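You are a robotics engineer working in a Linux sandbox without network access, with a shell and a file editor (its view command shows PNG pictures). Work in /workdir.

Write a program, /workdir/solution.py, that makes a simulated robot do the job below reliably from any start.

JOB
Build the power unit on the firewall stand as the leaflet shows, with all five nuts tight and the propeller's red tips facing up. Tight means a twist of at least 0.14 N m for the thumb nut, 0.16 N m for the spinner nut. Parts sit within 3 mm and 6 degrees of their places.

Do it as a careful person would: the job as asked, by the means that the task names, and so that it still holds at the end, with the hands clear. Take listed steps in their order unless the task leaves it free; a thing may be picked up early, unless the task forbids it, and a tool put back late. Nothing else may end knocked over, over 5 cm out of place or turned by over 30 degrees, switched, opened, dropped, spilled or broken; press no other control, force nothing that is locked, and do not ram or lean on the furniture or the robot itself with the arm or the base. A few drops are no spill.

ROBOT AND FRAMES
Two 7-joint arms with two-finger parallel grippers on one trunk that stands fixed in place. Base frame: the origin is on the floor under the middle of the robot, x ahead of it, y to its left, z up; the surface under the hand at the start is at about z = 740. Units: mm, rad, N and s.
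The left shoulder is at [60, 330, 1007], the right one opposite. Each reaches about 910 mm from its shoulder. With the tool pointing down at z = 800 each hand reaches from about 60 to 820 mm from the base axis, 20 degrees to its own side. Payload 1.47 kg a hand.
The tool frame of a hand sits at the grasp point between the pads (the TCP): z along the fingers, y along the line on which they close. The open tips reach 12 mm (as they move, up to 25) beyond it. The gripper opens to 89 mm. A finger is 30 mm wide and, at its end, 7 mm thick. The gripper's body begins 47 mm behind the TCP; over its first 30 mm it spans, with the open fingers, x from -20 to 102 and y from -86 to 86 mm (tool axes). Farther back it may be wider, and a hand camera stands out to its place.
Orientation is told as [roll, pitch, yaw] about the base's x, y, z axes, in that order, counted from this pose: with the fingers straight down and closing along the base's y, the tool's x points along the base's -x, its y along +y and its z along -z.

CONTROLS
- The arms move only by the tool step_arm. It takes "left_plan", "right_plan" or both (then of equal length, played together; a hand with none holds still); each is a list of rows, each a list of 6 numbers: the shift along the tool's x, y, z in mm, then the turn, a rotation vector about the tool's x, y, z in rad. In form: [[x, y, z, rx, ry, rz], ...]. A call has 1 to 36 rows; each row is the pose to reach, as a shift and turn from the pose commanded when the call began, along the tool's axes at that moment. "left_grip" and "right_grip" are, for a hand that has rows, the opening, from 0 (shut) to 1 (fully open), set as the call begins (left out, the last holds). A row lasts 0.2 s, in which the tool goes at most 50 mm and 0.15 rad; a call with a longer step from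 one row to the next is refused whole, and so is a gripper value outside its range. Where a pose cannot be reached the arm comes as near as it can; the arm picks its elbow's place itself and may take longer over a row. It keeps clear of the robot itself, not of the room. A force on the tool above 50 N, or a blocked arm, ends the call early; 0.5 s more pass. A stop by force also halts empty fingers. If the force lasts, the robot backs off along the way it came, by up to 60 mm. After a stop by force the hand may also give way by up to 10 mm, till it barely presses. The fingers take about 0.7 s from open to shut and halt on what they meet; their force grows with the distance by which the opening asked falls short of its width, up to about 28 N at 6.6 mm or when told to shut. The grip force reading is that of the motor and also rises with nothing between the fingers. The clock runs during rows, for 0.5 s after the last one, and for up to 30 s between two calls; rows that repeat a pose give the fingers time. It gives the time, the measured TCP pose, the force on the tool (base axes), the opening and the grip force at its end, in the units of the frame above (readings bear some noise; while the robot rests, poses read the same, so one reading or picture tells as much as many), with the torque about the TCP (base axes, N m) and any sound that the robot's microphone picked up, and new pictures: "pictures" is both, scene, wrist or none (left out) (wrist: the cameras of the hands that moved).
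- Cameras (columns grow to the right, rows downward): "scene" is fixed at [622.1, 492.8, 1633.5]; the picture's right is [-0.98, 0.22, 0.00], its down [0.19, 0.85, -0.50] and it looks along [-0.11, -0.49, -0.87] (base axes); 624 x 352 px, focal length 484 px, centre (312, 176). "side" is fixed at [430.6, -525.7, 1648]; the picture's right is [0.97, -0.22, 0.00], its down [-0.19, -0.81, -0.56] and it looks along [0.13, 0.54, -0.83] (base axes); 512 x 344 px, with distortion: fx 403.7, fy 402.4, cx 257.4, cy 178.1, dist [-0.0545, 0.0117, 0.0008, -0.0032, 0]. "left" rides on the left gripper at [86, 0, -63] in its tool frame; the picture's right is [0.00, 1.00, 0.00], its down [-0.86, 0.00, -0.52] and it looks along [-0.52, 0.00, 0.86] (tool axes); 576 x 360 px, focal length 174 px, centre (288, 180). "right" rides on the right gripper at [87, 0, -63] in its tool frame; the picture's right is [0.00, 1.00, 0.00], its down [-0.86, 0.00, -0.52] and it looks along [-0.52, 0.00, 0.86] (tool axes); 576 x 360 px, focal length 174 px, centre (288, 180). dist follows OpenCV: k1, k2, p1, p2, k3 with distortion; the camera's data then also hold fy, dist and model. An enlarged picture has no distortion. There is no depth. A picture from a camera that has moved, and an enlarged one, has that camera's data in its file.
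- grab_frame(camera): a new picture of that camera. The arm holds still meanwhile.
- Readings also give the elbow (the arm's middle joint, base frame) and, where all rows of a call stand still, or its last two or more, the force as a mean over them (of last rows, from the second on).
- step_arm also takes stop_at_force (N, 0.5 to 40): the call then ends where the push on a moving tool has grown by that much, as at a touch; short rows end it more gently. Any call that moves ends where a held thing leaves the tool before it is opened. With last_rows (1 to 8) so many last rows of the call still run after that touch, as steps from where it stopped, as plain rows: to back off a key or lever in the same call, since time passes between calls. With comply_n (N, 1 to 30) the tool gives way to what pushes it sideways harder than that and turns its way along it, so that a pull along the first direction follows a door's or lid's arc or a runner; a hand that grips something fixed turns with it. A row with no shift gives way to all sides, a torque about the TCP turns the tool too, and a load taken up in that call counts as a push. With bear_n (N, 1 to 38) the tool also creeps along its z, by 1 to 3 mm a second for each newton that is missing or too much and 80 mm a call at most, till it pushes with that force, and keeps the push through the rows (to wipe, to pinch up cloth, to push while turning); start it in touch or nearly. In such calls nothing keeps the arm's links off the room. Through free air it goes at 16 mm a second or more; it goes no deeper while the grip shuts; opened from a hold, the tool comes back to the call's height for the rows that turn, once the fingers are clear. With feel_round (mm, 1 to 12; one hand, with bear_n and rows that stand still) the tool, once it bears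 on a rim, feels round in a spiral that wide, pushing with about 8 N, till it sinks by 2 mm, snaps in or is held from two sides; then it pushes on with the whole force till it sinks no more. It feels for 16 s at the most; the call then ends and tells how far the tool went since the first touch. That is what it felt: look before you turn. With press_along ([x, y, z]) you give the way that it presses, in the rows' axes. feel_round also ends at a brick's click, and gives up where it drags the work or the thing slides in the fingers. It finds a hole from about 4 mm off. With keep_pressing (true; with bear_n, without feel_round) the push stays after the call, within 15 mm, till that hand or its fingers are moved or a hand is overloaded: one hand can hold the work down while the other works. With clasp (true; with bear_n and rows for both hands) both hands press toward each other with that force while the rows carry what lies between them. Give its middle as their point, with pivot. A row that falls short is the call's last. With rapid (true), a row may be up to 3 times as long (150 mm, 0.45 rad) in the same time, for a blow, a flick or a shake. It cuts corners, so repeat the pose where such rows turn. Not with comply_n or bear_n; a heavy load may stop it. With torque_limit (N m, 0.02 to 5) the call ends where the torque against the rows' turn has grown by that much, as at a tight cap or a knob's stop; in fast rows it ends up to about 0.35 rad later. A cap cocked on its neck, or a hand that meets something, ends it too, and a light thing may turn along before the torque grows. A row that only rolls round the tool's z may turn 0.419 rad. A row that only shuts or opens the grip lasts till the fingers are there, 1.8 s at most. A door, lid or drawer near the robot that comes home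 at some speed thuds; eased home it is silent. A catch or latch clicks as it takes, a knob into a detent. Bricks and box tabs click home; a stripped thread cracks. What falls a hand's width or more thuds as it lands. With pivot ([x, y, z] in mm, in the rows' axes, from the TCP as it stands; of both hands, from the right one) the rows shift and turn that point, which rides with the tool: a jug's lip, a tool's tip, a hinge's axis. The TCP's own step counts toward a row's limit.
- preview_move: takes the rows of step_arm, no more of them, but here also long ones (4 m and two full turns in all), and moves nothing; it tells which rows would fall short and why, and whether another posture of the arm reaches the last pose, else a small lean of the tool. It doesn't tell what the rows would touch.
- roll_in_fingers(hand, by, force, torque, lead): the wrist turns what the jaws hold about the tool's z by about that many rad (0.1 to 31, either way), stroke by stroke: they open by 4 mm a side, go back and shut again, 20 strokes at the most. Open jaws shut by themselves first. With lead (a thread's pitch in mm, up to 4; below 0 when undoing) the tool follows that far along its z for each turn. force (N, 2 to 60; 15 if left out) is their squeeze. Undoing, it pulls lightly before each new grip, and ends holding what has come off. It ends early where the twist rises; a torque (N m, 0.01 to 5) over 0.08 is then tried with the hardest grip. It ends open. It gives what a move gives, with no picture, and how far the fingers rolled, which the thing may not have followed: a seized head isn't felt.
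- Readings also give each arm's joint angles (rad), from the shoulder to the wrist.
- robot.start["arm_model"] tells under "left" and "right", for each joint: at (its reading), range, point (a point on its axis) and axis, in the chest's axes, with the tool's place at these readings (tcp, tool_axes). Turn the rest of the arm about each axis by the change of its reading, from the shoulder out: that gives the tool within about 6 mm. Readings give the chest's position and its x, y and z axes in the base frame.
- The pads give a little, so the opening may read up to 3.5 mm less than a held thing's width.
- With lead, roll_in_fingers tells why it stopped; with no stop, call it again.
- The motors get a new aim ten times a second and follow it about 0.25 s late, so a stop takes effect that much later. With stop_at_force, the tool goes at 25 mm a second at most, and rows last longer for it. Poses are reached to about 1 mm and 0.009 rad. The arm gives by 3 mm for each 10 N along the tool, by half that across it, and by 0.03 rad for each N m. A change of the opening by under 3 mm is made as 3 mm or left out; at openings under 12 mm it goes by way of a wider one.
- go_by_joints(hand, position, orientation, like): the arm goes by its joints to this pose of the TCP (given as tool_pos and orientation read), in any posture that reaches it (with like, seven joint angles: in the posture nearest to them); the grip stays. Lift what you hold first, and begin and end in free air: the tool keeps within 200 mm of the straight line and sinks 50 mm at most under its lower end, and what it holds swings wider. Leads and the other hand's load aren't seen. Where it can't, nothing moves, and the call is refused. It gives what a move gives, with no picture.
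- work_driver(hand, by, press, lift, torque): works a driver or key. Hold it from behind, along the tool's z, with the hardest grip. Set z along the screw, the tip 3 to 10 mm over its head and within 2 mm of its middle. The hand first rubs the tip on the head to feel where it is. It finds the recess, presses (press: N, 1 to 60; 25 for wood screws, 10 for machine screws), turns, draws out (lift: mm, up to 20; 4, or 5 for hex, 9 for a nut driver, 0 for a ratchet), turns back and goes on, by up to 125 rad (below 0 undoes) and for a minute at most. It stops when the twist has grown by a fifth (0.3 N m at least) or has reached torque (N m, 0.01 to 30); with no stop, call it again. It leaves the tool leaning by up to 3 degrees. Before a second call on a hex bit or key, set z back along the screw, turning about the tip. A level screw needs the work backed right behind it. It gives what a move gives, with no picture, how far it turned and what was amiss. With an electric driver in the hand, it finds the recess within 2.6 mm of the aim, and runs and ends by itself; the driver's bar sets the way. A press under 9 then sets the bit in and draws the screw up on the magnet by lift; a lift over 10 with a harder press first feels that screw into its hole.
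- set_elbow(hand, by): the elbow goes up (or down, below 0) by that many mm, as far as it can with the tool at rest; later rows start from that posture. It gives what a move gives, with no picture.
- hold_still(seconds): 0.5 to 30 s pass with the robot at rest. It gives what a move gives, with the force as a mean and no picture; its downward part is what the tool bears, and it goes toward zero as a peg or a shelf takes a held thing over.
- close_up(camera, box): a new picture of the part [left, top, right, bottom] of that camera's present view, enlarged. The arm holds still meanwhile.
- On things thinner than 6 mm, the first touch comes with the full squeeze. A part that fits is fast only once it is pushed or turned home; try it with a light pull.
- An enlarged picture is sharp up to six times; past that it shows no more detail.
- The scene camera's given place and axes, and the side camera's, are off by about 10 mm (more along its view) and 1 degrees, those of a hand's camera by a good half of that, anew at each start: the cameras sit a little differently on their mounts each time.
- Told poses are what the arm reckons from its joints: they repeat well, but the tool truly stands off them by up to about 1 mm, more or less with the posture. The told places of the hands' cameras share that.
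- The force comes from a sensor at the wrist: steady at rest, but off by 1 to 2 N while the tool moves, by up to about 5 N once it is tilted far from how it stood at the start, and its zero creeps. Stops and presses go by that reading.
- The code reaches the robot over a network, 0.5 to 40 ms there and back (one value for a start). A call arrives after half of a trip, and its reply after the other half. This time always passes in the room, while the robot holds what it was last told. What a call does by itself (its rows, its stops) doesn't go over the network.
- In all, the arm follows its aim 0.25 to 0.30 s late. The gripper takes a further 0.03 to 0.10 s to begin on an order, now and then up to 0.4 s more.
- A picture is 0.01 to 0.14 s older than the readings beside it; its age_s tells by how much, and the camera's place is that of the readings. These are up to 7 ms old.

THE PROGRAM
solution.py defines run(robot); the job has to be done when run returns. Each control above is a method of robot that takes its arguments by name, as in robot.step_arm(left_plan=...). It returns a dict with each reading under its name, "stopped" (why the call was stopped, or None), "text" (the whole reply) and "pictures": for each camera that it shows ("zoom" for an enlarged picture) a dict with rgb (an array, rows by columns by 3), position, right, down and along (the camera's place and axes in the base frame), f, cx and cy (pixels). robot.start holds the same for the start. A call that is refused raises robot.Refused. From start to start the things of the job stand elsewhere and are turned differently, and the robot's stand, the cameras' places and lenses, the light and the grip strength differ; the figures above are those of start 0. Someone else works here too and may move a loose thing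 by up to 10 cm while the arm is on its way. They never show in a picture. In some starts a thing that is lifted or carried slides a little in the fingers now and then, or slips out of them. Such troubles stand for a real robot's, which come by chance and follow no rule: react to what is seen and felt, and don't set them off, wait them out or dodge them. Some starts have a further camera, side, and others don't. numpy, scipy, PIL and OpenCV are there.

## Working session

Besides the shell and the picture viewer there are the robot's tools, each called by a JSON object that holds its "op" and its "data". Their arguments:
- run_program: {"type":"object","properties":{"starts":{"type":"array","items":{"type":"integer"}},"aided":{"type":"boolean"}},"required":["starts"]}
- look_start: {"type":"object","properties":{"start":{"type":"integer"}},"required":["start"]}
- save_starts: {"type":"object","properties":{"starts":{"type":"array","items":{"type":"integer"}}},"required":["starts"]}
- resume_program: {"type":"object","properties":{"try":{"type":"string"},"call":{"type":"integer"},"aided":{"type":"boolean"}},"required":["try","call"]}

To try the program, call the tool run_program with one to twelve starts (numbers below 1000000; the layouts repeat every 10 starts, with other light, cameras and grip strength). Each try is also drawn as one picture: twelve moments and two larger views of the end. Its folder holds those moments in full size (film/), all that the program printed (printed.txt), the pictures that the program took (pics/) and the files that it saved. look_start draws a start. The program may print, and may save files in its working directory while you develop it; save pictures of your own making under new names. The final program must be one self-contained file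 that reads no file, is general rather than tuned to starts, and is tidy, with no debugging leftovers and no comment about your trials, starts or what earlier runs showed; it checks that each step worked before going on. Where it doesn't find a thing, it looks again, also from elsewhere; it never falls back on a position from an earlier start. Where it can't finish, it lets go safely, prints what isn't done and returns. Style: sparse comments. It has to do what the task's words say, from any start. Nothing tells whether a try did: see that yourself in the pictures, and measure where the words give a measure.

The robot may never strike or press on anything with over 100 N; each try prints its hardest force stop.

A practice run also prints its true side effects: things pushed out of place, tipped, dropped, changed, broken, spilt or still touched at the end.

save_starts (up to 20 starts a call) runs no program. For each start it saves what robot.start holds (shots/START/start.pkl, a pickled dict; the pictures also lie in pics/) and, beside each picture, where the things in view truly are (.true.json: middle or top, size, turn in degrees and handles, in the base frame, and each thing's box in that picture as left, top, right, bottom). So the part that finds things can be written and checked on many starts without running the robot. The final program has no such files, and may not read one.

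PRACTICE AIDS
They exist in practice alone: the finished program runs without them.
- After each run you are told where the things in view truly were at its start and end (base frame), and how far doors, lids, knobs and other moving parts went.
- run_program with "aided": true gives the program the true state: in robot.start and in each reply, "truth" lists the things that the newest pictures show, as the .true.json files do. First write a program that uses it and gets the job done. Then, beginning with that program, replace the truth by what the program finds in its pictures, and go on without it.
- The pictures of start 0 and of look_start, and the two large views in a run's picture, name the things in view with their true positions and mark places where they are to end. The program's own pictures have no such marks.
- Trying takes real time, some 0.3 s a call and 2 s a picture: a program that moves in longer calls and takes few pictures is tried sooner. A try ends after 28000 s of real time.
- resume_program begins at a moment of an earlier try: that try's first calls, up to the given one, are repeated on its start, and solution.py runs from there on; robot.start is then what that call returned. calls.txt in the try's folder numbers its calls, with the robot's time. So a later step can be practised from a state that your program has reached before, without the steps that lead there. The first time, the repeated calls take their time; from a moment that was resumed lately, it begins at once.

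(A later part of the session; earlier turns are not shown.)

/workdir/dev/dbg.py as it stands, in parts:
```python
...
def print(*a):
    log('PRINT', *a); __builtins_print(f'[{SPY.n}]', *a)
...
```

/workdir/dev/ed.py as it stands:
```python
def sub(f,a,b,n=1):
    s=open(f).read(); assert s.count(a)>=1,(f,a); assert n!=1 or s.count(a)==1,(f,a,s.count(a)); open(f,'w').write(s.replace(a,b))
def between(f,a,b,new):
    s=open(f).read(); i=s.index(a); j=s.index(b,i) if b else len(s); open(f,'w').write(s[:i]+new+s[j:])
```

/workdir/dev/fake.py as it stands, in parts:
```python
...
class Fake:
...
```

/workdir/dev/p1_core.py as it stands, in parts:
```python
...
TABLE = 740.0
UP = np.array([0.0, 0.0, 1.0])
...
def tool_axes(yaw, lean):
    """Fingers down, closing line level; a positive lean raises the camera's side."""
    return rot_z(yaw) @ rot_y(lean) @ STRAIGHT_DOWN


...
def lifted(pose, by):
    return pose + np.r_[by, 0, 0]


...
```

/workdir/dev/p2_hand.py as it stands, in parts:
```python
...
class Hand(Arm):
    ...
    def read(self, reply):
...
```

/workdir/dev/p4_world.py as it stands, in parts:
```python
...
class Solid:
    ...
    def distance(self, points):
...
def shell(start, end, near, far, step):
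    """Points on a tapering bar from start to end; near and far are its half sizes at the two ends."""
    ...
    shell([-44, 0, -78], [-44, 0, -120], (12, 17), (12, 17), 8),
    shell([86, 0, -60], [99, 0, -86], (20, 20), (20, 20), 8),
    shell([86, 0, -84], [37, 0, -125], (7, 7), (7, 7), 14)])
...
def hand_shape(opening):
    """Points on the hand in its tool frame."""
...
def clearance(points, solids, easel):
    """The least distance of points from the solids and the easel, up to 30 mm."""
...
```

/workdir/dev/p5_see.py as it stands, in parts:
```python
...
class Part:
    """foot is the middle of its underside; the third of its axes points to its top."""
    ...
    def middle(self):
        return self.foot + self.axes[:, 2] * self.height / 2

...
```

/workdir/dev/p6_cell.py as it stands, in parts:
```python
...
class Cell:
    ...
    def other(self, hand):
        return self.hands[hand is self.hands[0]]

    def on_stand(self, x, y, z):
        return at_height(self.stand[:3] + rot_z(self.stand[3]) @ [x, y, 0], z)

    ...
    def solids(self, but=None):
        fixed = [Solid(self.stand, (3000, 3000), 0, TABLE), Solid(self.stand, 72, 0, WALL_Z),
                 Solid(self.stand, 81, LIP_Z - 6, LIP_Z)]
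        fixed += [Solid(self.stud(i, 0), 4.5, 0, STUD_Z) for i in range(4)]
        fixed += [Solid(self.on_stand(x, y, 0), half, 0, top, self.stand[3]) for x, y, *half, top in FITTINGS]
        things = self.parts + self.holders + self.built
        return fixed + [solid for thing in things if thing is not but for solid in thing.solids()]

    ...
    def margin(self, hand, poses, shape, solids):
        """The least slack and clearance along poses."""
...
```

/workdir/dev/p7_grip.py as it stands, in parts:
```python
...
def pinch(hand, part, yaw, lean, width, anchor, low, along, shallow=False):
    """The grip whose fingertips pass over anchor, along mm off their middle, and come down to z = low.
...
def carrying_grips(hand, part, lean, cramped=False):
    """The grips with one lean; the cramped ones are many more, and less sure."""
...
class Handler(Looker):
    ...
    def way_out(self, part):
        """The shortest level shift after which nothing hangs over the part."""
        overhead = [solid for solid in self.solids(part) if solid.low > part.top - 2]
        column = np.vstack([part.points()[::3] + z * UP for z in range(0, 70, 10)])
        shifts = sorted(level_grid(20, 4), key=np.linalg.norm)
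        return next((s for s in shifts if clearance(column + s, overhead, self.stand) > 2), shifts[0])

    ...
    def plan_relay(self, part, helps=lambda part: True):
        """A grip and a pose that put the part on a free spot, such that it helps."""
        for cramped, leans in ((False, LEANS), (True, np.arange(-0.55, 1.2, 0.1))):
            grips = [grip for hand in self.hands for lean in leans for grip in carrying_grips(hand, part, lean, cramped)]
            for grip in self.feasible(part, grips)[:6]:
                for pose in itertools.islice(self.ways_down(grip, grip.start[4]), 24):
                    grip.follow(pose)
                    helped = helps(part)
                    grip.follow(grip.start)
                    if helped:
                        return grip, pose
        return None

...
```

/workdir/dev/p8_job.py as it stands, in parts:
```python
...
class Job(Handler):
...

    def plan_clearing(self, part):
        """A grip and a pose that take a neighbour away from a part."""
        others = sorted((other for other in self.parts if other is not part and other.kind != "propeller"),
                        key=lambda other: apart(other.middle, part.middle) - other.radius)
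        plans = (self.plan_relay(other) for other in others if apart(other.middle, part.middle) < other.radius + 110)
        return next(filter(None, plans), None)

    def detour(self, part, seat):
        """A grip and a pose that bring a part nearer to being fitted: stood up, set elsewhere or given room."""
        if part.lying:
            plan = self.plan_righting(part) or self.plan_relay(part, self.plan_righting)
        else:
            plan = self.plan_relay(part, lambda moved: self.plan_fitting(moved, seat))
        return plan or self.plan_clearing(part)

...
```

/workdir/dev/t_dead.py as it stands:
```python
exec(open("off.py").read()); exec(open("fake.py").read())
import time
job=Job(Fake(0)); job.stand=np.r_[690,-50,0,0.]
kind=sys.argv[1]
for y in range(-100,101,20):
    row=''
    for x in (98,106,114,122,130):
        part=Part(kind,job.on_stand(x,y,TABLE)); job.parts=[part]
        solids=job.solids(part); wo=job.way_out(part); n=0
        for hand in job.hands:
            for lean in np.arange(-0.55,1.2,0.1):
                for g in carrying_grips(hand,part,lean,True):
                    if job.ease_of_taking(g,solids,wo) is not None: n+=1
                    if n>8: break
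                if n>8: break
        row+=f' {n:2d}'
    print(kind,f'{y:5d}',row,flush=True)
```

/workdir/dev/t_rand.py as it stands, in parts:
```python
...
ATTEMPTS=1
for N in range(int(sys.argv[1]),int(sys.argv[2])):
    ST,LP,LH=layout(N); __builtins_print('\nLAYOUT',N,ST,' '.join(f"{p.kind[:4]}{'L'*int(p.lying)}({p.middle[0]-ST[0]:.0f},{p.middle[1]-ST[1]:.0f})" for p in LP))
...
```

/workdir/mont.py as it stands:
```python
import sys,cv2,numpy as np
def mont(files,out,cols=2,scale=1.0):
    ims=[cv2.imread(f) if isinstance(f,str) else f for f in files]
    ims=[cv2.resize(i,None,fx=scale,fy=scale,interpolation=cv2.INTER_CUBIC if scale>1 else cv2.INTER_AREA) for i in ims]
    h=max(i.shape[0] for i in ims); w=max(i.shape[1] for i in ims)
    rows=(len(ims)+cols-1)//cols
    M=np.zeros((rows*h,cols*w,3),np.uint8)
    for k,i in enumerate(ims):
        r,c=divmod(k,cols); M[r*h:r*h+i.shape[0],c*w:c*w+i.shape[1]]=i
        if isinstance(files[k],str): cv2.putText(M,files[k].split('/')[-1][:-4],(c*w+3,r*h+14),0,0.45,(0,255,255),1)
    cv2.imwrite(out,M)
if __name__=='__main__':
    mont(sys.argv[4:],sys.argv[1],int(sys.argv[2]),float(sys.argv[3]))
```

View /tmp/where.png

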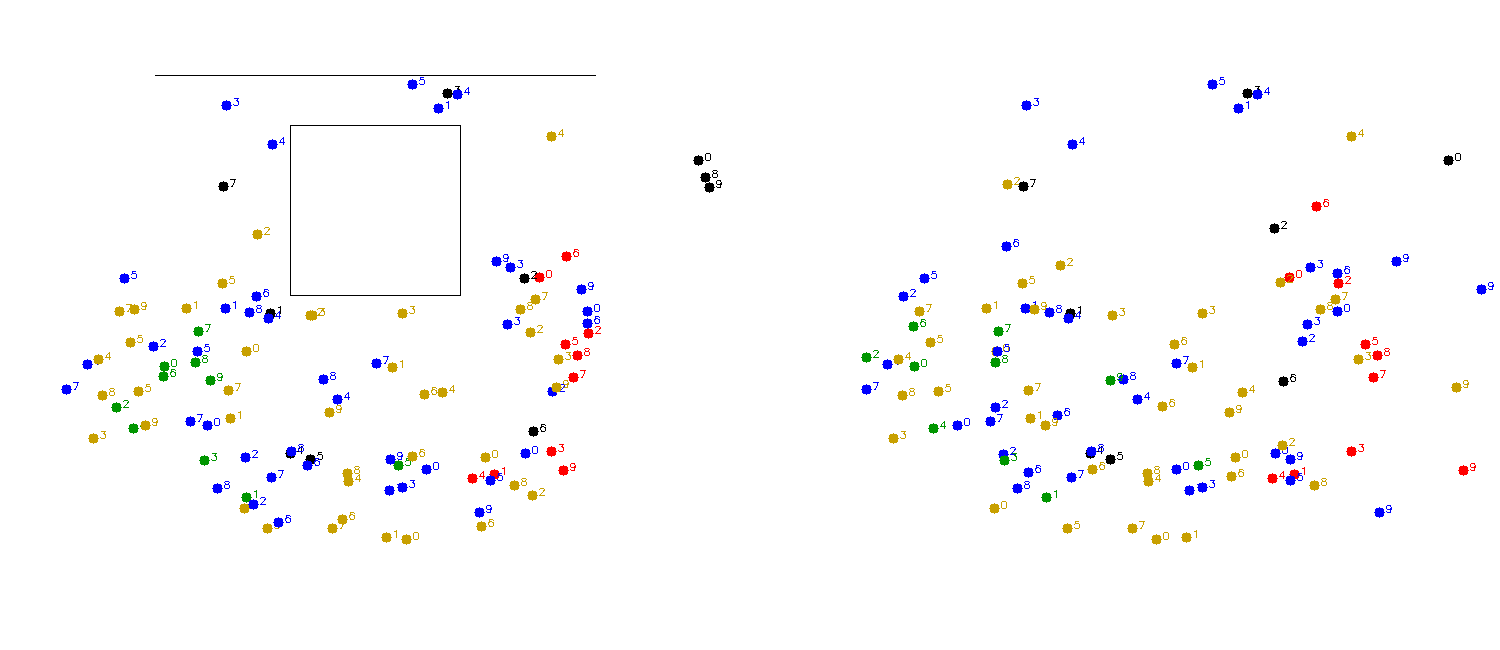

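```bash
cd /workdir/dev; cat t_dead2.py; (OMP_NUM_THREADS=1 python3 t_dead.py standoff > /tmp/d1.txt & OMP_NUM_THREADS=1 python3 t_dead.py driver > /tmp/d2.txt; wait); paste /tmp/d1.txt /tmp/d2.txt
```

```text
exec(open("off.py").read()); exec(open("fake.py").read())
from scipy.optimize import differential_evolution as de
job=Job(Fake(0)); job.stand=np.r_[690,-50,0,0.]
def board(points):
    local = points - job.stand[:3]
    ahead = 135 - local[:, 0] + np.maximum(local[:, 2] - 812, 0) * 0.43
    return np.max([0.92 * ahead, np.abs(local[:, 1]) - 222, 798 - local[:, 2]], axis=0)
solids=job.solids()[1:10]
S=hand_shape(27); S=S[S[:,2]>-190][::2]
R=float(sys.argv[1])
for x,y in ((100,0),(110,0),(122,0),(100,25),(110,25),(122,25),(100,50),(110,50),(122,50),(110,-25),(122,-40)):
  best=[]
  for yr in ((-1.6,1.6),(1.6,4.7)):
    at=job.on_stand(x,y,TABLE+7.5)
    def pts(v):
        A=tool_axes(v[0],v[1])@rot([v[2],0,0]); tcp=at-A@[v[3],0,tip_depth(20)]
        return S@A.T+tcp,A,tcp
    def parts(v):
        P,A,tcp=pts(v); d=[board(P)]+[s.distance(P) for s in solids]+[P[:,2]-TABLE+3]
        reach=min(float(np.linalg.norm(tcp-246.7*A[:,2]-h.shoulder)) for h in job.hands)
        return [k.min() for k in d]+[(719-reach)/2],[S[np.argmin(k)] for k in d]+[np.zeros(1)]
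    r=de(lambda v:-min(parts(v)[0]),[yr,(-.7,1.0),(-R-1e-6,R+1e-6),(-13,13)],seed=1,maxiter=40,popsize=12,tol=1e-3,polish=False)
    d,p=parts(r.x); o=np.argsort(d)[:3]
    best.append((round(-r.fun,1),r.x,[(int(i),p[i].round().tolist()) for i in o]))
  print(x,y,*[f'{b[0]} {b[1]} {b[2]}' for b in best],sep=' | ',flush=True)
standoff  -100   9  9  9  9  9	driver  -100   9  9  9  9  8
standoff   -80   9  9  9  9  9	driver   -80   5  8  8  7  0
standoff   -60   9  9  9  9  3	driver   -60   2  3  1  0  0
standoff   -40   9  9  9  9  1	driver   -40   1  0  0  0  0
standoff   -20   2  5  9  1  0	driver   -20   0  0  0  0  0
standoff     0   1  6  6  2  0	driver     0   0  0  0  0  0
standoff    20   2  7  6  0  0	driver    20   0  0  0  0  0
standoff    40   9  6  5  0  0	driver    40   0  0  0  0  0
standoff    60   9  9  9  2  0	driver    60   0  0  0  0  0
standoff    80   9  9  9  9  9	driver    80   0  0  3  5  0
standoff   100   9  9  9  9  9	driver   100   9  9  9  9  6
```

```bash
cd /workdir/dev; sed -i 's/\* 0.43/* 0.6/; s/0.92 \* ahead/0.86 * ahead/' t_dead2.py; OMP_NUM_THREADS=1 timeout 550 python3 t_dead2.py 0
```

```text
100 | 0 | -0.9 [ 0.02 -0.25 -0.    0.98] [(2, [15.0, 18.0, -15.0]), (9, [98.0, -20.0, -54.0]), (8, [98.0, 20.0, -54.0])] | 0.3 [  3.13   0.48  -0.   -11.88] [(2, [-15.0, 18.0, -15.0]), (0, [104.0, -13.0, -51.0]), (6, [-24.0, 43.0, -66.0])]
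110 | 0 | -1.7 [ 0.08 -0.24 -0.   -8.64] [(11, [0.0]), (9, [98.0, -20.0, -54.0]), (2, [14.0, 24.0, -19.0])] | 0.6 [  2.94   0.55   0.   -12.97] [(2, [-14.0, 21.0, -23.0]), (6, [-24.0, 50.0, -66.0]), (0, [104.0, -13.0, -51.0])]
122 | 0 | -3.1 [-0.74 -0.47 -0.   -5.37] [(1, [86.0, -20.0, -60.0]), (0, [-2.0, 62.0, -45.0]), (2, [8.0, -28.0, -23.0])] | 1.7 [  3.37   0.64  -0.   -12.87] [(0, [104.0, 13.0, -51.0]), (6, [-28.0, 27.0, -92.0]), (1, [-21.0, -43.0, -47.0])]
100 | 25 | -2.2 [-0.64 -0.46  0.   12.82] [(2, [8.0, -21.0, -15.0]), (1, [9.0, -28.0, -23.0]), (3, [26.0, -23.0, -79.0])] | -0.6 [  3.31   0.53  -0.   -12.71] [(3, [-23.0, -23.0, -60.0]), (2, [-14.0, -14.0, -23.0]), (6, [-27.0, 50.0, -85.0])]
110 | 25 | 0.2 [-0.65 -0.47 -0.   12.99] [(0, [-2.0, 59.0, -36.0]), (2, [92.0, -13.0, -57.0]), (1, [86.0, -20.0, -60.0])] | 1.5 [  3.32   0.56   0.   -12.99] [(3, [-20.0, -23.0, -85.0]), (0, [104.0, 13.0, -51.0]), (6, [-28.0, 50.0, -92.0])]
122 | 25 | -0.0 [-0.58 -0.43  0.   -1.57] [(11, [0.0]), (2, [95.0, -20.0, -64.0]), (3, [27.0, -30.0, -85.0])] | 1.0 [ 3.3   0.61  0.   -4.31] [(3, [-27.0, -30.0, -85.0]), (1, [-21.0, 23.0, -47.0]), (6, [-28.0, 50.0, -92.0])]
100 | 50 | 0.8 [-0.49 -0.43 -0.   13.  ] [(2, [9.0, -28.0, -14.0]), (3, [25.0, -37.0, -72.0]), (7, [15.0, -21.0, 17.0])] | 1.6 [  3.27   0.5    0.   -13.  ] [(3, [-24.0, -3.0, -66.0]), (0, [104.0, 13.0, -51.0]), (2, [-14.0, 28.0, -23.0])]
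110 | 50 | 2.8 [-0.57 -0.54  0.   13.  ] [(1, [2.0, -47.0, -28.0]), (3, [19.0, -50.0, -72.0]), (2, [2.0, -35.0, -21.0])] | 1.9 [ 3.3   0.57  0.   -9.12] [(3, [-24.0, -3.0, -66.0]), (0, [104.0, 13.0, -51.0]), (2, [-14.0, 28.0, -23.0])]
122 | 50 | 2.4 [-0.45 -0.43 -0.    5.38] [(3, [26.0, -43.0, -79.0]), (2, [98.0, -20.0, -54.0]), (0, [-14.0, 28.0, -23.0])] | 1.2 [ 3.46  0.6  -0.   -1.07] [(3, [-14.0, -17.0, -85.0]), (0, [104.0, 13.0, -51.0]), (1, [-21.0, 10.0, -47.0])]
110 | -25 | 0.4 [ 0.24 -0.25  0.    1.22] [(1, [104.0, 13.0, -51.0]), (11, [0.0]), (2, [14.0, 28.0, -19.0])] | 2.0 [  3.06   0.58  -0.   -12.97] [(6, [-24.0, 23.0, -66.0]), (2, [-14.0, -19.0, -23.0]), (1, [-14.0, -18.0, -37.0])]
122 | -40 | 2.3 [ 0.45 -0.3  -0.   -6.21] [(2, [104.0, 13.0, -51.0]), (1, [7.0, 51.0, -31.0]), (0, [-21.0, -50.0, -47.0])] | 1.0 [  3.57   0.65   0.   -12.33] [(6, [-27.0, -30.0, -85.0]), (1, [-7.0, -55.0, -33.0]), (2, [-7.0, -43.0, -26.0])]
```

```bash
cd /workdir/dev; cat x_probe.py; ls ../runs | tail -8; cat ../runs/$(ls ../runs | tail -1)/log.txt | tail -30
```

```text
def main(robot):
    global QUIET
    QUIET = 0
    job = Job(robot); job.find_stand(); hand = job.hands[0]; job.learn_camera(hand)
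    say('stand', job.stand)
    def board(points):
        local = job.from_stand(points)
        ahead = 135 - local[:, 0] + np.maximum(local[:, 2] - 812, 0) * 0.43
        return np.max([0.92 * ahead, np.abs(local[:, 1]) - 222, 798 - local[:, 2]], axis=0)
    def report(tag):
        S = hand_shape(hand.opening); P = S @ hand.axes.T + hand.tcp
        d = [board(P)] + [s.distance(P) for s in job.solids()[:10]]
        o = np.argsort([k.min() for k in d])[:2]
        say(tag, bool(hand.stopped), (hand.tcp - job.stand[:3]).round(1), hand.force, [(int(i), round(float(d[i].min()), 1), S[np.argmin(d[i])].round().tolist()) for i in o])
    def pose(x, y, z, yaw, lean):
        return np.r_[job.on_stand(x, y, TABLE + z) - tool_axes(yaw, lean) @ [-13, 0, tip_depth(20)], yaw, lean]
    def probe(tag, start, by):
        hand.move(start, pace=4, stop_at_force=4)
        if hand.stopped: report(tag + ' (on the way)'); hand.shift(-hand.axes[:, 2] * 10); return
        hand.shift(np.array(by, float), pace=0.6, stop_at_force=2.5); report(tag)
        hand.move(start, pace=4, stop_at_force=8)
    job.travel(hand, pose(85, 0, 90, np.pi, 0.6), 27)
    probe('easel high', pose(115, 0, 60, np.pi, 0.6), [30, 0, 0])
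    probe('easel mid', pose(108, 0, 30, np.pi, 0.6), [25, 0, 0])
    hand.move(pose(108, 0, 30, np.pi, 0.68))
    probe('easel low', pose(116, 0, 12, np.pi, 0.68), [20, 0, 0])
    probe('rim', pose(116, 0, 9, np.pi, 0.68), [-20, 0, 0])
    hand.move(pose(112, 0, 35, np.pi, 0.68))
    hand.move(pose(112, 42, 35, np.pi, 0.68), pace=4, stop_at_force=4)
    probe('stud', pose(116, 42, 20, np.pi, 0.68), [-12, 0, -12])
    hand.move(pose(108, 42, 40, np.pi, 0.68), pace=4, stop_at_force=4)
    hand.move(pose(108, 0, 40, np.pi, 0.68), pace=4, stop_at_force=4)
    hand.move(pose(105, 0, 30, np.pi, 0.5), pace=4, stop_at_force=4)
    probe('rim 0.5', pose(102, 0, 12, np.pi, 0.5), [-15, 0, 0])
    probe('easel 0.5', pose(102, 0, 12, np.pi, 0.5), [15, 0, 0])
    hand.move(pose(85, 0, 90, np.pi, 0.6), pace=4, stop_at_force=6)
017_start75
017_start76
017_start77
017_start78
017_start79
017_start82
017_start86
018_start88
[21 24s] calib right 6 [689.01 -50.14   0.    -0.  ] 0.94
[21 24s] stand [689.01 -50.14   0.    -0.  ]
[25 34s] easel high True [116.4   0.9 828.3] [ 0.  -0.4  0. ] [(0, -5.7, [15.0, -20.0, 25.0]), (4, 31.6, [-22.0, -43.0, -53.0])]
[27 37s] easel mid (on the way) True [110.1   0.2 822.4] [ 0.  -0.7  0.1] [(0, -1.6, [15.0, 20.0, 25.0]), (4, 23.3, [-22.0, -43.0, -53.0])]
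[30 40s] easel low (on the way) True [103.3   0.1 797.3] [ 0.2 -0.2  0.5] [(4, -2.0, [-24.0, -43.0, -66.0]), (7, -1.8, [-24.0, 43.0, -66.0])]
[32 42s] rim (on the way) True [ 96.9  -1.1 805.3] [ 0.4 -0.1  0.9] [(4, -0.5, [-22.0, -43.0, -53.0]), (7, 0.2, [-22.0, 43.0, -53.0])]
[36 48s] stud (on the way) True [110.4  40.8 794.9] [ 2.3 -1.2  1. ] [(4, -0.4, [-25.0, -3.0, -72.0]), (0, 4.4, [15.0, -20.0, 14.0])]
[42 57s] rim 0.5 True [100.8  -0.3 779.7] [ 0.1 -0.2  0. ] [(0, -5.2, [104.0, 20.0, -51.0]), (4, -2.8, [-25.0, -43.0, -72.0])]
[45 65s] easel 0.5 False [116.8  -0.3 780.5] [-0.1 -0.4  0.1] [(0, -19.6, [104.0, 20.0, -51.0]), (4, 8.0, [-27.0, -42.0, -85.0])]
[47 72s] real 125.61
```

```bash
cd /workdir/dev; python3 - <<'EOF'
from ed import *
sub('p4_world.py','shell([86, 0, -60], [99, 0, -86], (20, 20), (20, 20), 8)','shell([86, 0, -63], [99, 0, -86], (18, 20), (20, 20), 8)')
EOF
(OMP_NUM_THREADS=1 python3 t_dead.py nut > /tmp/d1.txt & OMP_NUM_THREADS=1 python3 t_dead.py driver > /tmp/d2.txt; wait); paste /tmp/d1.txt /tmp/d2.txt;  OMP_NUM_THREADS=1 timeout 400 python3 t_dead2.py 0 | sed 's/|[^|]*|\([^|]*\)$/|\1/'
```

```text
nut  -100   9  9  9  9  9	driver  -100   9  9  9  9  9
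nut   -80   9  9  9  9  5	driver   -80   9  9  9  9  0
nut   -60   8  9  9  5  0	driver   -60   4  9  5  0  0
nut   -40   3  2  2  1  0	driver   -40   1  0  1  0  0
nut   -20   0  0  0  0  0	driver   -20   0  0  0  0  0
nut     0   0  0  0  0  0	driver     0   0  0  0  0  0
nut    20   0  0  0  0  0	driver    20   0  0  0  0  0
nut    40   0  0  0  0  0	driver    40   0  0  0  0  0
nut    60   0  0  0  0  0	driver    60   0  0  0  0  0
nut    80   0  9  9  9  3	driver    80   0  0  3  5  0
nut   100   9  9  9  9  9	driver   100   9  9  9  9  9
100 | 0 | 2.0 [  3.12   0.42  -0.   -12.99] [(2, [-15.0, -14.0, -15.0]), (0, [95.0, -20.0, -58.0]), (6, [-26.0, 50.0, -79.0])]
110 | 0 | 2.4 [  3.14   0.48   0.   -13.  ] [(6, [-27.0, 42.0, -85.0]), (3, [-27.0, -42.0, -85.0]), (0, [95.0, -20.0, -58.0])]
122 | 0 | 3.6 [  2.93   0.58  -0.   -10.82] [(3, [-44.0, -17.0, -85.0]), (6, [-26.0, 50.0, -79.0]), (0, [95.0, -20.0, -58.0])]
100 | 25 | 2.5 [  3.26   0.43   0.   -12.99] [(2, [-15.0, 18.0, -15.0]), (0, [95.0, 20.0, -58.0]), (3, [-24.0, -23.0, -66.0])]
110 | 25 | 2.1 [  3.39   0.53   0.   -12.88] [(3, [-27.0, -35.0, -85.0]), (0, [95.0, 20.0, -58.0]), (2, [-14.0, -14.0, -30.0])]
122 | 25 | 1.3 [ 3.29  0.53 -0.    3.25] [(3, [-27.0, -30.0, -85.0]), (6, [-28.0, 50.0, -92.0]), (10, [-15.0, -18.0, 25.0])]
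100 | 50 | 3.2 [  3.21   0.45   0.   -13.  ] [(2, [-14.0, 28.0, -23.0]), (3, [-32.0, -3.0, -78.0]), (0, [95.0, 20.0, -58.0])]
110 | 50 | 2.0 [  2.84   0.54   0.   -12.96] [(3, [-24.0, 30.0, -66.0]), (2, [-14.0, 28.0, -23.0]), (1, [-2.0, 51.0, -31.0])]
122 | 50 | 1.2 [ 2.93  0.53 -0.    3.26] [(1, [-21.0, 30.0, -47.0]), (3, [-20.0, 30.0, -85.0]), (10, [-15.0, -18.0, 25.0])]
110 | -25 | 2.2 [  2.94   0.53  -0.   -12.73] [(6, [-27.0, 27.0, -85.0]), (3, [-28.0, -50.0, -92.0]), (0, [95.0, -20.0, -58.0])]
122 | -40 | 1.3 [ 2.68  0.57  0.   -7.17] [(6, [-14.0, 37.0, -85.0]), (0, [95.0, -20.0, -58.0]), (10, [-15.0, 21.0, 25.0])]
```

```bash
cd /workdir/dev; sed 's/np.arange(-0.55,1.2,0.1)/np.arange(0.38,0.7,0.02)/; s/range(-100,101,20)/range(-60,81,20)/' t_dead.py > t_dead3.py; (OMP_NUM_THREADS=1 timeout 570 python3 t_dead3.py nut > /tmp/d1.txt & OMP_NUM_THREADS=1 timeout 570 python3 t_dead3.py driver > /tmp/d2.txt; wait); paste /tmp/d1.txt /tmp/d2.txt
```

```text
nut   -60   0  0  0  0  0	driver   -60   0  0  0  0  0
nut   -40   0  0  0  0  0	driver   -40   0  0  0  0  0
nut   -20   0  0  0  0  0	driver   -20   0  0  0  0  0
nut     0   0  0  0  0  0	driver     0   0  0  0  0  0
nut    20   0  0  0  0  0	driver    20   0  0  0  0  0
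nut    40   0  0  0  0  0	driver    40   0  0  0  0  0
nut    60   0  0  0  0  0	driver    60   0  0  0  0  0
nut    80   0  9  9  9  0	driver    80   0  0  9  4  0
```

```bash
cd /workdir/dev; cat > /tmp/dd.py <<'EOF'
exec(open("off.py").read()); exec(open("fake.py").read())
job=Job(Fake(0)); job.stand=np.r_[690,-50,0,0.]
for xy,yaw,lean in (((110,0),3.14,.48),((110,0),3.14,.52),((122,0),2.93,.58),((110,-25),2.94,.53),((100,50),3.21,.45)):
  part=Part('nut',job.on_stand(*xy,TABLE)); job.parts=[part]; solids=job.solids(part)
  for hand in job.hands:
    g=pinch(hand,part,yaw,lean,2*part.radius,part.foot,742,-13,True)[0]
    S=hand_shape(g.loose); A=tool_axes(yaw,lean)
    print(xy,hand.name,g.start,'c0 %.1f'%clearance(S@A.T+g.start[:3],solids,job.stand),[job.margin(hand,[lifted(g.start,z*UP)],S,solids) for z in (4,15,30,45)], job.way_out(part))
EOF
python3 /tmp/dd.py
```

```text
(110, 0) right [799.99 -50.   775.67   3.14   0.48] c0 -4.3 [array([26.89, -2.19]), array([27.51,  3.47]), array([28.06,  2.88]), array([28.25, -0.02])] [0. 0. 0.]
(110, 0) left [799.99 -50.   775.67   3.14   0.48] c0 -4.3 [array([-1., -1.]), array([-1., -1.]), array([-1., -1.]), array([-1., -1.])] [0. 0. 0.]
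(110, 0) right [798.86 -50.   775.65   3.14   0.52] c0 -0.0 [array([33.55,  0.24]), array([34.33,  6.56]), array([35.1 ,  3.09]), array([35.51,  0.45])] [0. 0. 0.]
(110, 0) left [798.86 -50.   775.65   3.14   0.52] c0 -0.0 [array([-1., -1.]), array([-1., -1.]), array([-1., -1.]), array([-1., -1.])] [0. 0. 0.]
(122, 0) right [809.24 -49.41 775.53   2.93   0.58] c0 -3.3 [array([20.26, -1.06]), array([21.04, -0.6 ]), array([21.84, -5.69]), array([ 22.33, -10.75])] [0. 0. 0.]
(122, 0) left [809.24 -49.41 775.53   2.93   0.58] c0 -3.3 [array([-1.95, -1.15]), array([-1.13, -0.73]), array([ 0.05, -5.56]), array([  0.55, -10.68])] [0. 0. 0.]
(110, -25) right [798.61 -74.72 775.64   2.94   0.53] c0 -3.4 [array([34.09, -1.63]), array([34.85,  2.73]), array([35.59,  0.44]), array([35.97, -2.66])] [0. 0. 0.]
(110, -25) left [798.61 -74.72 775.64   2.94   0.53] c0 -3.4 [array([-1., -1.]), array([-1., -1.]), array([-1., -1.]), array([-1., -1.])] [0. 0. 0.]
(100, 50) right [790.83   0.06 775.66   3.21   0.45] c0 -0.9 [array([11.99, -0.02]), array([12.8 ,  5.18]), array([13.11,  8.  ]), array([13.1 ,  7.17])] [0. 0. 0.]
(100, 50) left [790.83   0.06 775.66   3.21   0.45] c0 -0.9 [array([ 6.26, -0.02]), array([6.72, 5.39]), array([7.06, 7.99]), array([7.06, 7.06])] [0. 0. 0.]
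```

```bash
cd /workdir/dev; python3 - <<'EOF'
from ed import *
between('p8_job.py','    def plan_clearing(self, part):','    def detour(self, part, seat):','''    def plan_clearing(self, part):
        """A grip and a pose that take a neighbour away from a part; the propeller only if no other can go."""
        def gap(other):
            return min(solid.distance(part.middle[None])[0] for solid in other.solids())

        others = [other for other in self.parts if other is not part and gap(other) < 110]
        others.sort(key=lambda other: (other.kind == "propeller", gap(other)))
        return next(filter(None, map(self.plan_relay, others)), None)

''')
sub('p7_grip.py','''            grips = [grip for hand in self.hands for lean in leans for grip in carrying_grips(hand, part, lean, cramped)]
''','''            grips = [grip for hand, lean in itertools.product(self.hands, leans)
                     for grip in carrying_grips(hand, part, lean, cramped)]
''')
EOF
sed -i 's/^for N in range(int(sys.argv\[1\]),int(sys.argv\[2\])):/for N in (range(int(sys.argv[1]),int(sys.argv[2])) if len(sys.argv)==3 else map(int,sys.argv[1].split(","))):/' t_rand.py
(OMP_NUM_THREADS=1 python3 t_rand.py 13,17,18,25,27,30 > /tmp/r1.txt 2>&1 & OMP_NUM_THREADS=1 python3 t_rand.py 44,46,47,52,59,60 > /tmp/r2.txt 2>&1; wait); grep -ho 'LAYOUT.*\|PRINT.*\|time [0-9]*' /tmp/r1.txt /tmp/r2.txt | cut -c1-330
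```

```text
LAYOUT 13 [690.  50.] wash(-189,-96) prop(-71,-293) moto(-16,-161) cowl(-34,259) cont(-198,184) spinL(-226,-158) driv(4,141) stan(-175,279) stan(-310,145) stan(-277,-130) stan(62,-209) nut(128,-11) nut(-267,193) nut(-271,-199) nut(-214,248)
time 64
LAYOUT 17 [ 690. -100.] wash(-189,-96) prop(-94,-290) moto(-5,-172) cowl(9,245) cont(-287,44) spinL(-285,-201) driv(-256,117) stan(-310,231) stan(106,76) stan(-329,284) stan(-225,-194) nut(-177,-164) nut(103,13) nut(-312,-93) nut(-275,154)
time 89
LAYOUT 18 [690.  50.] wash(-189,-96) prop(-119,-298) moto(56,-169) cowl(6,222) cont(-269,61) spinL(-257,-175) driv(-322,-212) stan(-220,272) stan(-33,-118) stan(-220,184) stan(-283,153) nut(119,3) nut(-324,-149) nut(-98,100) nutL(-72,-113)
time 79
LAYOUT 25 [ 690. -150.] wash(-189,-96) prop(-125,-290) moto(-22,-176) cowl(21,192) cont(-252,192) spinL(-215,-181) driv(-296,-142) stan(-292,62) stan(-86,238) stan(-263,269) stan(102,84) nut(-295,-181) nut(114,38) nut(-238,295) nut(-120,147)
time 68
LAYOUT 27 [690.   0.] wash(-189,-96) prop(-134,-291) moto(52,-164) cowl(-20,207) cont(-231,193) spinL(-53,-201) driv(126,-75) stan(-126,249) stan(-17,-147) stan(-268,66) stan(-99,141) nut(-308,20) nut(-67,-105) nut(-149,211) nutL(-92,286)
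time 72
LAYOUT 30 [690.   0.] wash(-189,-96) prop(-137,-283) moto(41,-163) cowl(-26,216) cont(-186,186) spinL(-250,-91) driv(-180,-166) stan(101,180) stan(34,309) stan(-148,279) stan(-316,-117) nut(-321,27) nut(-274,41) nut(121,38) nut(-265,285)
time 81
LAYOUT 44 [ 690. -100.] wash(-189,-96) prop(-108,-271) moto(-9,-163) cowl(-10,240) cont(-185,247) spinL(-137,-182) driv(-198,-199) stan(-178,175) stan(-7,214) stan(-311,165) stan(-259,119) nut(-277,56) nut(101,-94) nut(51,107) nut(117,18)
time 110
LAYOUT 46 [ 690. -150.] wash(-189,-96) prop(-120,-282) moto(53,-178) cowl(20,225) cont(-163,225) spinL(-165,-175) driv(-18,-299) stan(-102,130) stan(-242,-36) stan(-108,-175) stan(-310,-95) nut(-244,126) nut(-164,296) nut(-282,17) nut(-175,148)
time 57
LAYOUT 47 [690.   0.] wash(-189,-96) prop(-103,-298) moto(55,-174) cowl(26,226) cont(-260,188) spinL(-84,-197) driv(-167,287) stan(-148,241) stan(-291,221) stan(-116,-145) stan(-35,106) nut(121,-27) nut(-85,281) nut(-220,277) nutL(-275,284)
time 90
LAYOUT 52 [690.  50.] wash(-189,-96) prop(-98,-301) moto(22,-161) cowl(-33,203) cont(-262,244) spinL(-230,-148) driv(-212,190) stan(-33,-134) stan(-300,-203) stan(-243,118) stan(-306,105) nut(-142,222) nut(-307,39) nut(-263,161) nut(108,-39)
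time 81
LAYOUT 59 [740. -50.] wash(-189,-96) prop(-134,-289) moto(-7,-177) cowl(34,191) cont(-157,257) spinL(-160,-192) driv(-89,146) stan(-97,275) stan(-146,158) stan(-300,-1) stan(49,217) nut(-211,156) nut(-197,190) nut(-239,223) nutL(55,-106)
time 57
LAYOUT 60 [690. -50.] wash(-189,-96) prop(-140,-270) moto(47,-169) cowl(35,215) cont(-236,167) spinL(-155,-202) driv(109,-30) stan(-236,98) stan(-160,249) stan(-84,-108) stan(118,14) nut(-295,171) nut(-254,233) nut(-119,295) nut(-192,-148)
time 100
```

```bash
cd /workdir/dev; grep -ho 'LAYOUT [0-9]*\|\] [A-Z][a-z].*' /tmp/r1.txt /tmp/r2.txt | cut -c1-200; tail -5 /tmp/r2.txt | cut -c1-1200
```

```text
LAYOUT 13
] Stopped, as thumb nut on stud 3 did not work out. Not done: thumb nut on stud 3, cowl, driver, propeller, washer, spinner nut.
LAYOUT 17
] None >  controller right [403. -56. 768.] [13.  0.];  standoff right [501. 106. 777.] [220.  11.];  standoff right [ 466. -293.  777.] [230.  11.];  standoff right [380. 131. 775.] [240.   0.];  sta
] Stopped, as thumb nut on stud 3 did not work out. Not done: thumb nut on stud 3, cowl, driver, propeller, washer, spinner nut.
LAYOUT 18
] None >  nut right [400.  50. 766.] [230.   0.]; < set down nut [383.99 -25.99 765.97   2.79   1.1 ] None >  nut left [392. -29. 767.] [130.   0.]; < stroke left [647.57  92.43 850.59   3.32   0.  ] 
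] Stopped, as thumb nut on stud 3 did not work out. Not done: thumb nut on stud 3, cowl, driver, propeller, washer, spinner nut.
LAYOUT 25
] None > < make room nut [ 803.83 -111.93  740.  ] >  nut right [ 798. -111.  772.] [350. -14.]; < set down nut [ 400.81 -182.89  771.72    3.49   -0.25] None >  controller right [438.  42. 768.] [-16
LAYOUT 27
] None >  controller right [463. 194. 771.] [ 5. 11.];  standoff left [592. 142. 777.] [220.  11.];  standoff right [ 674. -146.  777.] [200.  11.];  standoff left [564. 249. 775.] [170.   0.];  stand
] Stopped, as driver did not work out. Not done: driver, propeller, washer, spinner nut.
LAYOUT 30
] None >  controller left [507. 188. 771.] [34. 11.];  standoff left [724. 310. 777.] [230.  11.];  standoff right [ 374. -116.  777.] [260.  11.];  standoff left [542. 279. 775.] [150.   0.];  stando
] Stopped, as thumb nut on stud 3 did not work out. Not done: thumb nut on stud 3, cowl, driver, propeller, washer, spinner nut.
LAYOUT 44
] None > < make room nut [ 790.58 -194.15  740.  ] >  nut right [ 790. -194.  771.] [190.  29.]; < set down nut [394.05 164.65 771.13   3.49   0.5 ] None > < make room nut [740.52   7.19 740.  ] >  nu
] Stopped, as thumb nut on stud 3 did not work out. Not done: thumb nut on stud 3, cowl, driver, propeller, washer, spinner nut.
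LAYOUT 46
] None >  driver right [ 672. -449.  767.] [170.   0.];  propeller right [395.  -5. 766.] [220.   0.];  washer right [ 501. -246.  779.] [190.   0.];  spinner right [ 529. -325.  770.] [183. -20.]; < 
LAYOUT 47
] None >  controller right [426. 189. 771.] [-204.   11.];  standoff left [655. 107. 777.] [270.  11.];  standoff right [ 575. -144.  777.] [200.  11.];  standoff left [542. 241. 775.] [170.   0.];  s
] Stopped, as thumb nut on stud 3 did not work out. Not done: thumb nut on stud 3, cowl, driver, propeller, washer, spinner nut.
LAYOUT 52
] None >  controller left [428. 294. 768.] [-30.   0.];  standoff left [657. -85. 777.] [150.  11.];  standoff right [446. 168. 779.] [250.  20.];  standoff left [384. 155. 775.] [150.   0.];  standof
] Stopped, as thumb nut on stud 3 did not work out. Not done: thumb nut on stud 3, cowl, driver, propeller, washer, spinner nut.
LAYOUT 59
] None >  controller right [579. 207. 771.] [-173.   11.];  standoff right [590. 107. 779.] [190.  29.];  standoff right [439. -51. 779.] [260.  20.];  standoff left [644. 225. 777.] [170.  11.];  cow
] Stopped, as thumb nut on stud 3 did not work out. Not done: thumb nut on stud 3, cowl, driver, propeller, washer, spinner nut.
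LAYOUT 60
] None > < make room motor [ 737.06 -218.99  740.  ] >  motor right [ 733. -220.  791.] [190.  11.]; < set down motor [ 364.22 -149.43  791.15    4.54    0.2 ] None >  controller right [454. 117. 768.
] Stopped, as driver did not work out. Not done: driver, propeller, washer, spinner nut.

LAYOUT 60 [690. -50.] wash(-189,-96) prop(-140,-270) moto(47,-169) cowl(35,215) cont(-236,167) spinL(-155,-202) driv(109,-30) stan(-236,98) stan(-160,249) stan(-84,-108) stan(118,14) nut(-295,171) nut(-254,233) nut(-119,295) nut(-192,-148)
 < make room standoff [807.67 -35.57 740.  ] >  standoff right [802. -36. 785.] [180.  32.]; < set down standoff [394.07 -45.29 785.49   4.54   0.55] None > < make room motor [ 737.06 -218.99  740.  ] >  motor right [ 733. -220.  791.] [190.  11.]; < set down motor [ 364.22 -149.43  791.15    4.54    0.2 ] None >  controller right [454. 117. 768.] [-154.    0.];  standoff right [ 606. -158.  779.] [230.  20.];  standoff right [455.  49. 777.] [220.  11.];  standoff left [530. 199. 775.] [160.   0.];  standoff right [395. -40. 775.] [220.   0.];  motor left [ 363. -141.  791.] [120.  11.];  nut right [572. 246. 771.] [230.  20.]; < stroke right [732.91  -5.9  853.77  -1.85   0.28] (0.28, -9, 17, np.float64(4.412949383005258)) >  nut right [ 498. -197.  769.] [260.  11.]; < stroke right [736.81 -91.54 851.97  -2.94   0.1 ] (0.1, -7, 15, np.float64(4.410228220454113)) >  nut left [395. 121. 767.] [150.   0.]; < stroke right [647.57  -7.57 850.59  -2.92   0.  ] (0.0, 0, 29, np.float64(4.4403557230441475)) >  nut right [436. 183. 767.] [230.   0.]; < stroke right [647.57 -92.43 850.59  -1.36   0.  ] (0.0, 0, 29, np.float64(4.4495304938982905)) >  cowl left [727. 165. 822.] [170.  20.];[
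[337] Stopped, as driver did not work out. Not done: driver, propeller, washer, spinner nut.
time 100
```

```bash
cd /workdir/runs; grep -H 'slip\|PRINT' 01[1-7]_*/log.txt | grep -v 'power unit is built' | cut -c1-220
```

```text
011_start40/log.txt:[628 1000s] PRINT thumb nut on stud 4: row 1 steps farther than a row can; nothing moved
011_start40/log.txt:[629 1001s] PRINT thumb nut on stud 4: the arm was held up
011_start40/log.txt:[737 1116s] PRINT thumb nut on stud 4: it is not on its thread
011_start40/log.txt:[738 1117s] PRINT thumb nut on stud 4: the arm was held up
011_start40/log.txt:[738 1117s] PRINT Traceback (most recent call last):
011_start41/log.txt:[88 117s] PRINT making room: it found no way there; nothing moved
011_start41/log.txt:[142 180s] PRINT controller: the part slipped
011_start41/log.txt:[192 240s] PRINT controller: the part slipped
011_start41/log.txt:[328 419s] PRINT standoff on stud 3: it is no longer where it was seen
011_start41/log.txt:[671 951s] PRINT thumb nut on stud 1: it is not on its thread
011_start41/log.txt:[672 953s] PRINT thumb nut on stud 1: the arm was held up
011_start41/log.txt:[933 1374s] PRINT thumb nut on stud 1: row 1 steps farther than a row can; nothing moved
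011_start41/log.txt:[934 1375s] PRINT thumb nut on stud 1: the arm was held up
011_start41/log.txt:[934 1375s] PRINT Traceback (most recent call last):
011_start42/log.txt:[648 1034s] PRINT thumb nut on stud 1: it is not on its thread
011_start42/log.txt:[759 1194s] PRINT thumb nut on stud 1: it is not on its thread
011_start42/log.txt:[858 1335s] PRINT thumb nut on stud 1: it is not on its thread
011_start42/log.txt:[957 1476s] PRINT thumb nut on stud 1: it is not on its thread
011_start42/log.txt:[957 1476s] PRINT Traceback (most recent call last):
011_start43/log.txt:[518 977s] PRINT thumb nut on stud 1: it does not get tight
011_start43/log.txt:[832 1624s] PRINT thumb nut on stud 1: it does not get tight
011_start43/log.txt:[833 1625s] PRINT thumb nut on stud 1: the arm was held up
011_start43/log.txt:[1147 2271s] PRINT thumb nut on stud 1: it does not get tight
011_start43/log.txt:[1147 2271s] PRINT Traceback (most recent call last):
011_start44/log.txt:[450 674s] PRINT thumb nut on stud 4: it is not on its thread
011_start44/log.txt:[597 902s] PRINT thumb nut on stud 4: it is not on its thread
011_start44/log.txt:[678 1019s] PRINT thumb nut on stud 4: it is not on its thread
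011_start44/log.txt:[759 1134s] PRINT thumb nut on stud 4: it is not on its thread
011_start44/log.txt:[759 1134s] PRINT Traceback (most recent call last):
011_start45/log.txt:[515 943s] PRINT thumb nut on stud 1: it does not get tight
011_start45/log.txt:[760 1297s] PRINT thumb nut on stud 4: row 1 steps farther than a row can; nothing moved
011_start45/log.txt:[761 1299s] PRINT thumb nut on stud 4: the arm was held up
011_start45/log.txt:[866 1459s] PRINT thumb nut on stud 4: row 1 steps farther than a row can; nothing moved
011_start45/log.txt:[867 1461s] PRINT thumb nut on stud 4: the arm was held up
011_start45/log.txt:[867 1461s] PRINT Traceback (most recent call last):
011_start46/log.txt:[1198 1822s] PRINT spinner nut: it found no way there; nothing moved
011_start46/log.txt:[1855 2589s] PRINT Traceback (most recent call last):
011_start47/log.txt:[476 897s] PRINT thumb nut on stud 1: it does not get tight
011_start47/log.txt:[764 1484s] PRINT thumb nut on stud 1: row 1 steps farther than a row can; nothing moved
011_start47/log.txt:[765 1485s] PRINT thumb nut on stud 1: the arm was held up
011_start47/log.txt:[1079 2133s] PRINT thumb nut on stud 1: it does not get tight
011_start47/log.txt:[1079 2133s] PRINT Traceback (most recent call last):
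011_start48/log.txt:[478 904s] PRINT thumb nut on stud 1: it does not get tight
011_start48/log.txt:[792 1572s] PRINT thumb nut on stud 1: it does not get tight
011_start48/log.txt:[1077 1939s] PRINT thumb nut on stud 1: it is not on its thread
011_start48/log.txt:[1078 1940s] PRINT thumb nut on stud 1: the arm was held up
011_start48/log.txt:[1078 1940s] PRINT Traceback (most recent call last):
011_start49/log.txt:[483 767s] PRINT thumb nut on stud 4: it is not on its thread
011_start49/log.txt:[768 1125s] PRINT thumb nut on stud 4: it is not on its thread
011_start49/log.txt:[840 1252s] PRINT thumb nut on stud 4: it is not on its thread
011_start49/log.txt:[927 1430s] PRINT thumb nut on stud 4: it is not on its thread
011_start49/log.txt:[927 1430s] PRINT Traceback (most recent call last):
012_start50/log.txt:[210 284s] PRINT standoff on stud 3: it is no longer where it was seen
012_start50/log.txt:[429 669s] PRINT thumb nut on stud 1: it is not between the fingers
012_start50/log.txt:[523 755s] PRINT thumb nut on stud 1: it is no longer where it was seen
012_start50/log.txt:[951 1528s] PRINT thumb nut on stud 3: it was not found
012_start50/log.txt:[1040 1588s] PRINT thumb nut on stud 3: it was not found
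012_start50/log.txt:[1093 1665s] PRINT thumb nut on stud 3: no hand can get to it
012_start50/log.txt:[1182 1726s] PRINT thumb nut on stud 3: it was not found
012_start50/log.txt:[1182 1726s] PRINT Stopped, as thumb nut on stud 3 did not work out. Not done: thumb nut on stud 3, cowl, driver, propeller, washer, spinner nut.
012_start52/log.txt:[526 893s] PRINT thumb nut on stud 4: it is not between the fingers
012_start52/log.txt:[593 984s] PRINT thumb nut on stud 4: it would not go on
012_start52/log.txt:[666 1080s] PRINT thumb nut on stud 4: it would not go on
012_start52/log.txt:[739 1177s] PRINT thumb nut on stud 4: it would not go on
012_start52/log.txt:[739 1177s] PRINT Stopped, as thumb nut on stud 4 did not work out. Not done: thumb nut on stud 4, thumb nut on stud 2, thumb nut on stud 3, cowl, driver, propeller, washer, spinner nut.
012_start56/log.txt:[556 945s] PRINT thumb nut on stud 4: the hand was held up
012_start56/log.txt:[652 1038s] PRINT thumb nut on stud 4: it is not between the fingers
012_start56/log.txt:[748 1131s] PRINT thumb nut on stud 4: it is not between the fingers
012_start56/log.txt:[844 1224s] PRINT thumb nut on stud 4: it is not between the fingers
012_start56/log.txt:[844 1224s] PRINT Stopped, as thumb nut on stud 4 did not work out. Not done: thumb nut on stud 4, thumb nut on stud 2, thumb nut on stud 3, cowl, driver, propeller, washer, spinner nut.
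012_start57/log.txt:[835 1572s] PRINT propeller: the part slipped
012_start57/log.txt:[925 1625s] PRINT propeller: no hand can get to it
012_start57/log.txt:[1013 1696s] PRINT propeller: no hand can get to it
012_start57/log.txt:[1101 1759s] PRINT propeller: no hand can get to it
012_start57/log.txt:[1101 1759s] PRINT Stopped, as propeller did not work out. Not done: propeller, washer, spinner nut.
012_start58/log.txt:[779 1563s] PRINT driver: the fingers missed it
012_start58/log.txt:[914 1732s] PRINT spinner nut: it is no longer where it was seen
015_start57/log.txt:[308 2047s] PRINT built
016_start62/log.txt:[199 282s] PRINT thumb nut on stud 1: the fingers missed it
016_start62/log.txt:[809 1380s] PRINT thumb nut on stud 4: it does not get tight
016_start63/log.txt:[84 114s] PRINT making room: the fingers met something
016_start66/log.txt:[85 110s] PRINT controller: it is no longer where it was seen
017_start71/log.txt:[352 567s] PRINT thumb nut on stud 4: it is no longer where it was seen
017_start72/log.txt:[105 125s] PRINT standoff on stud 1: the part slipped
017_start73/log.txt:[103 130s] PRINT making room: it is no longer where it was seen
017_start77/log.txt:[517 1036s] PRINT thumb nut on stud 2: it is no longer where it was seen
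017_start78/log.txt:[87 116s] PRINT controller: it is no longer where it was seen
017_start86/log.txt:[161 227s] PRINT standoff on stud 3: it is no longer where it was seen
```

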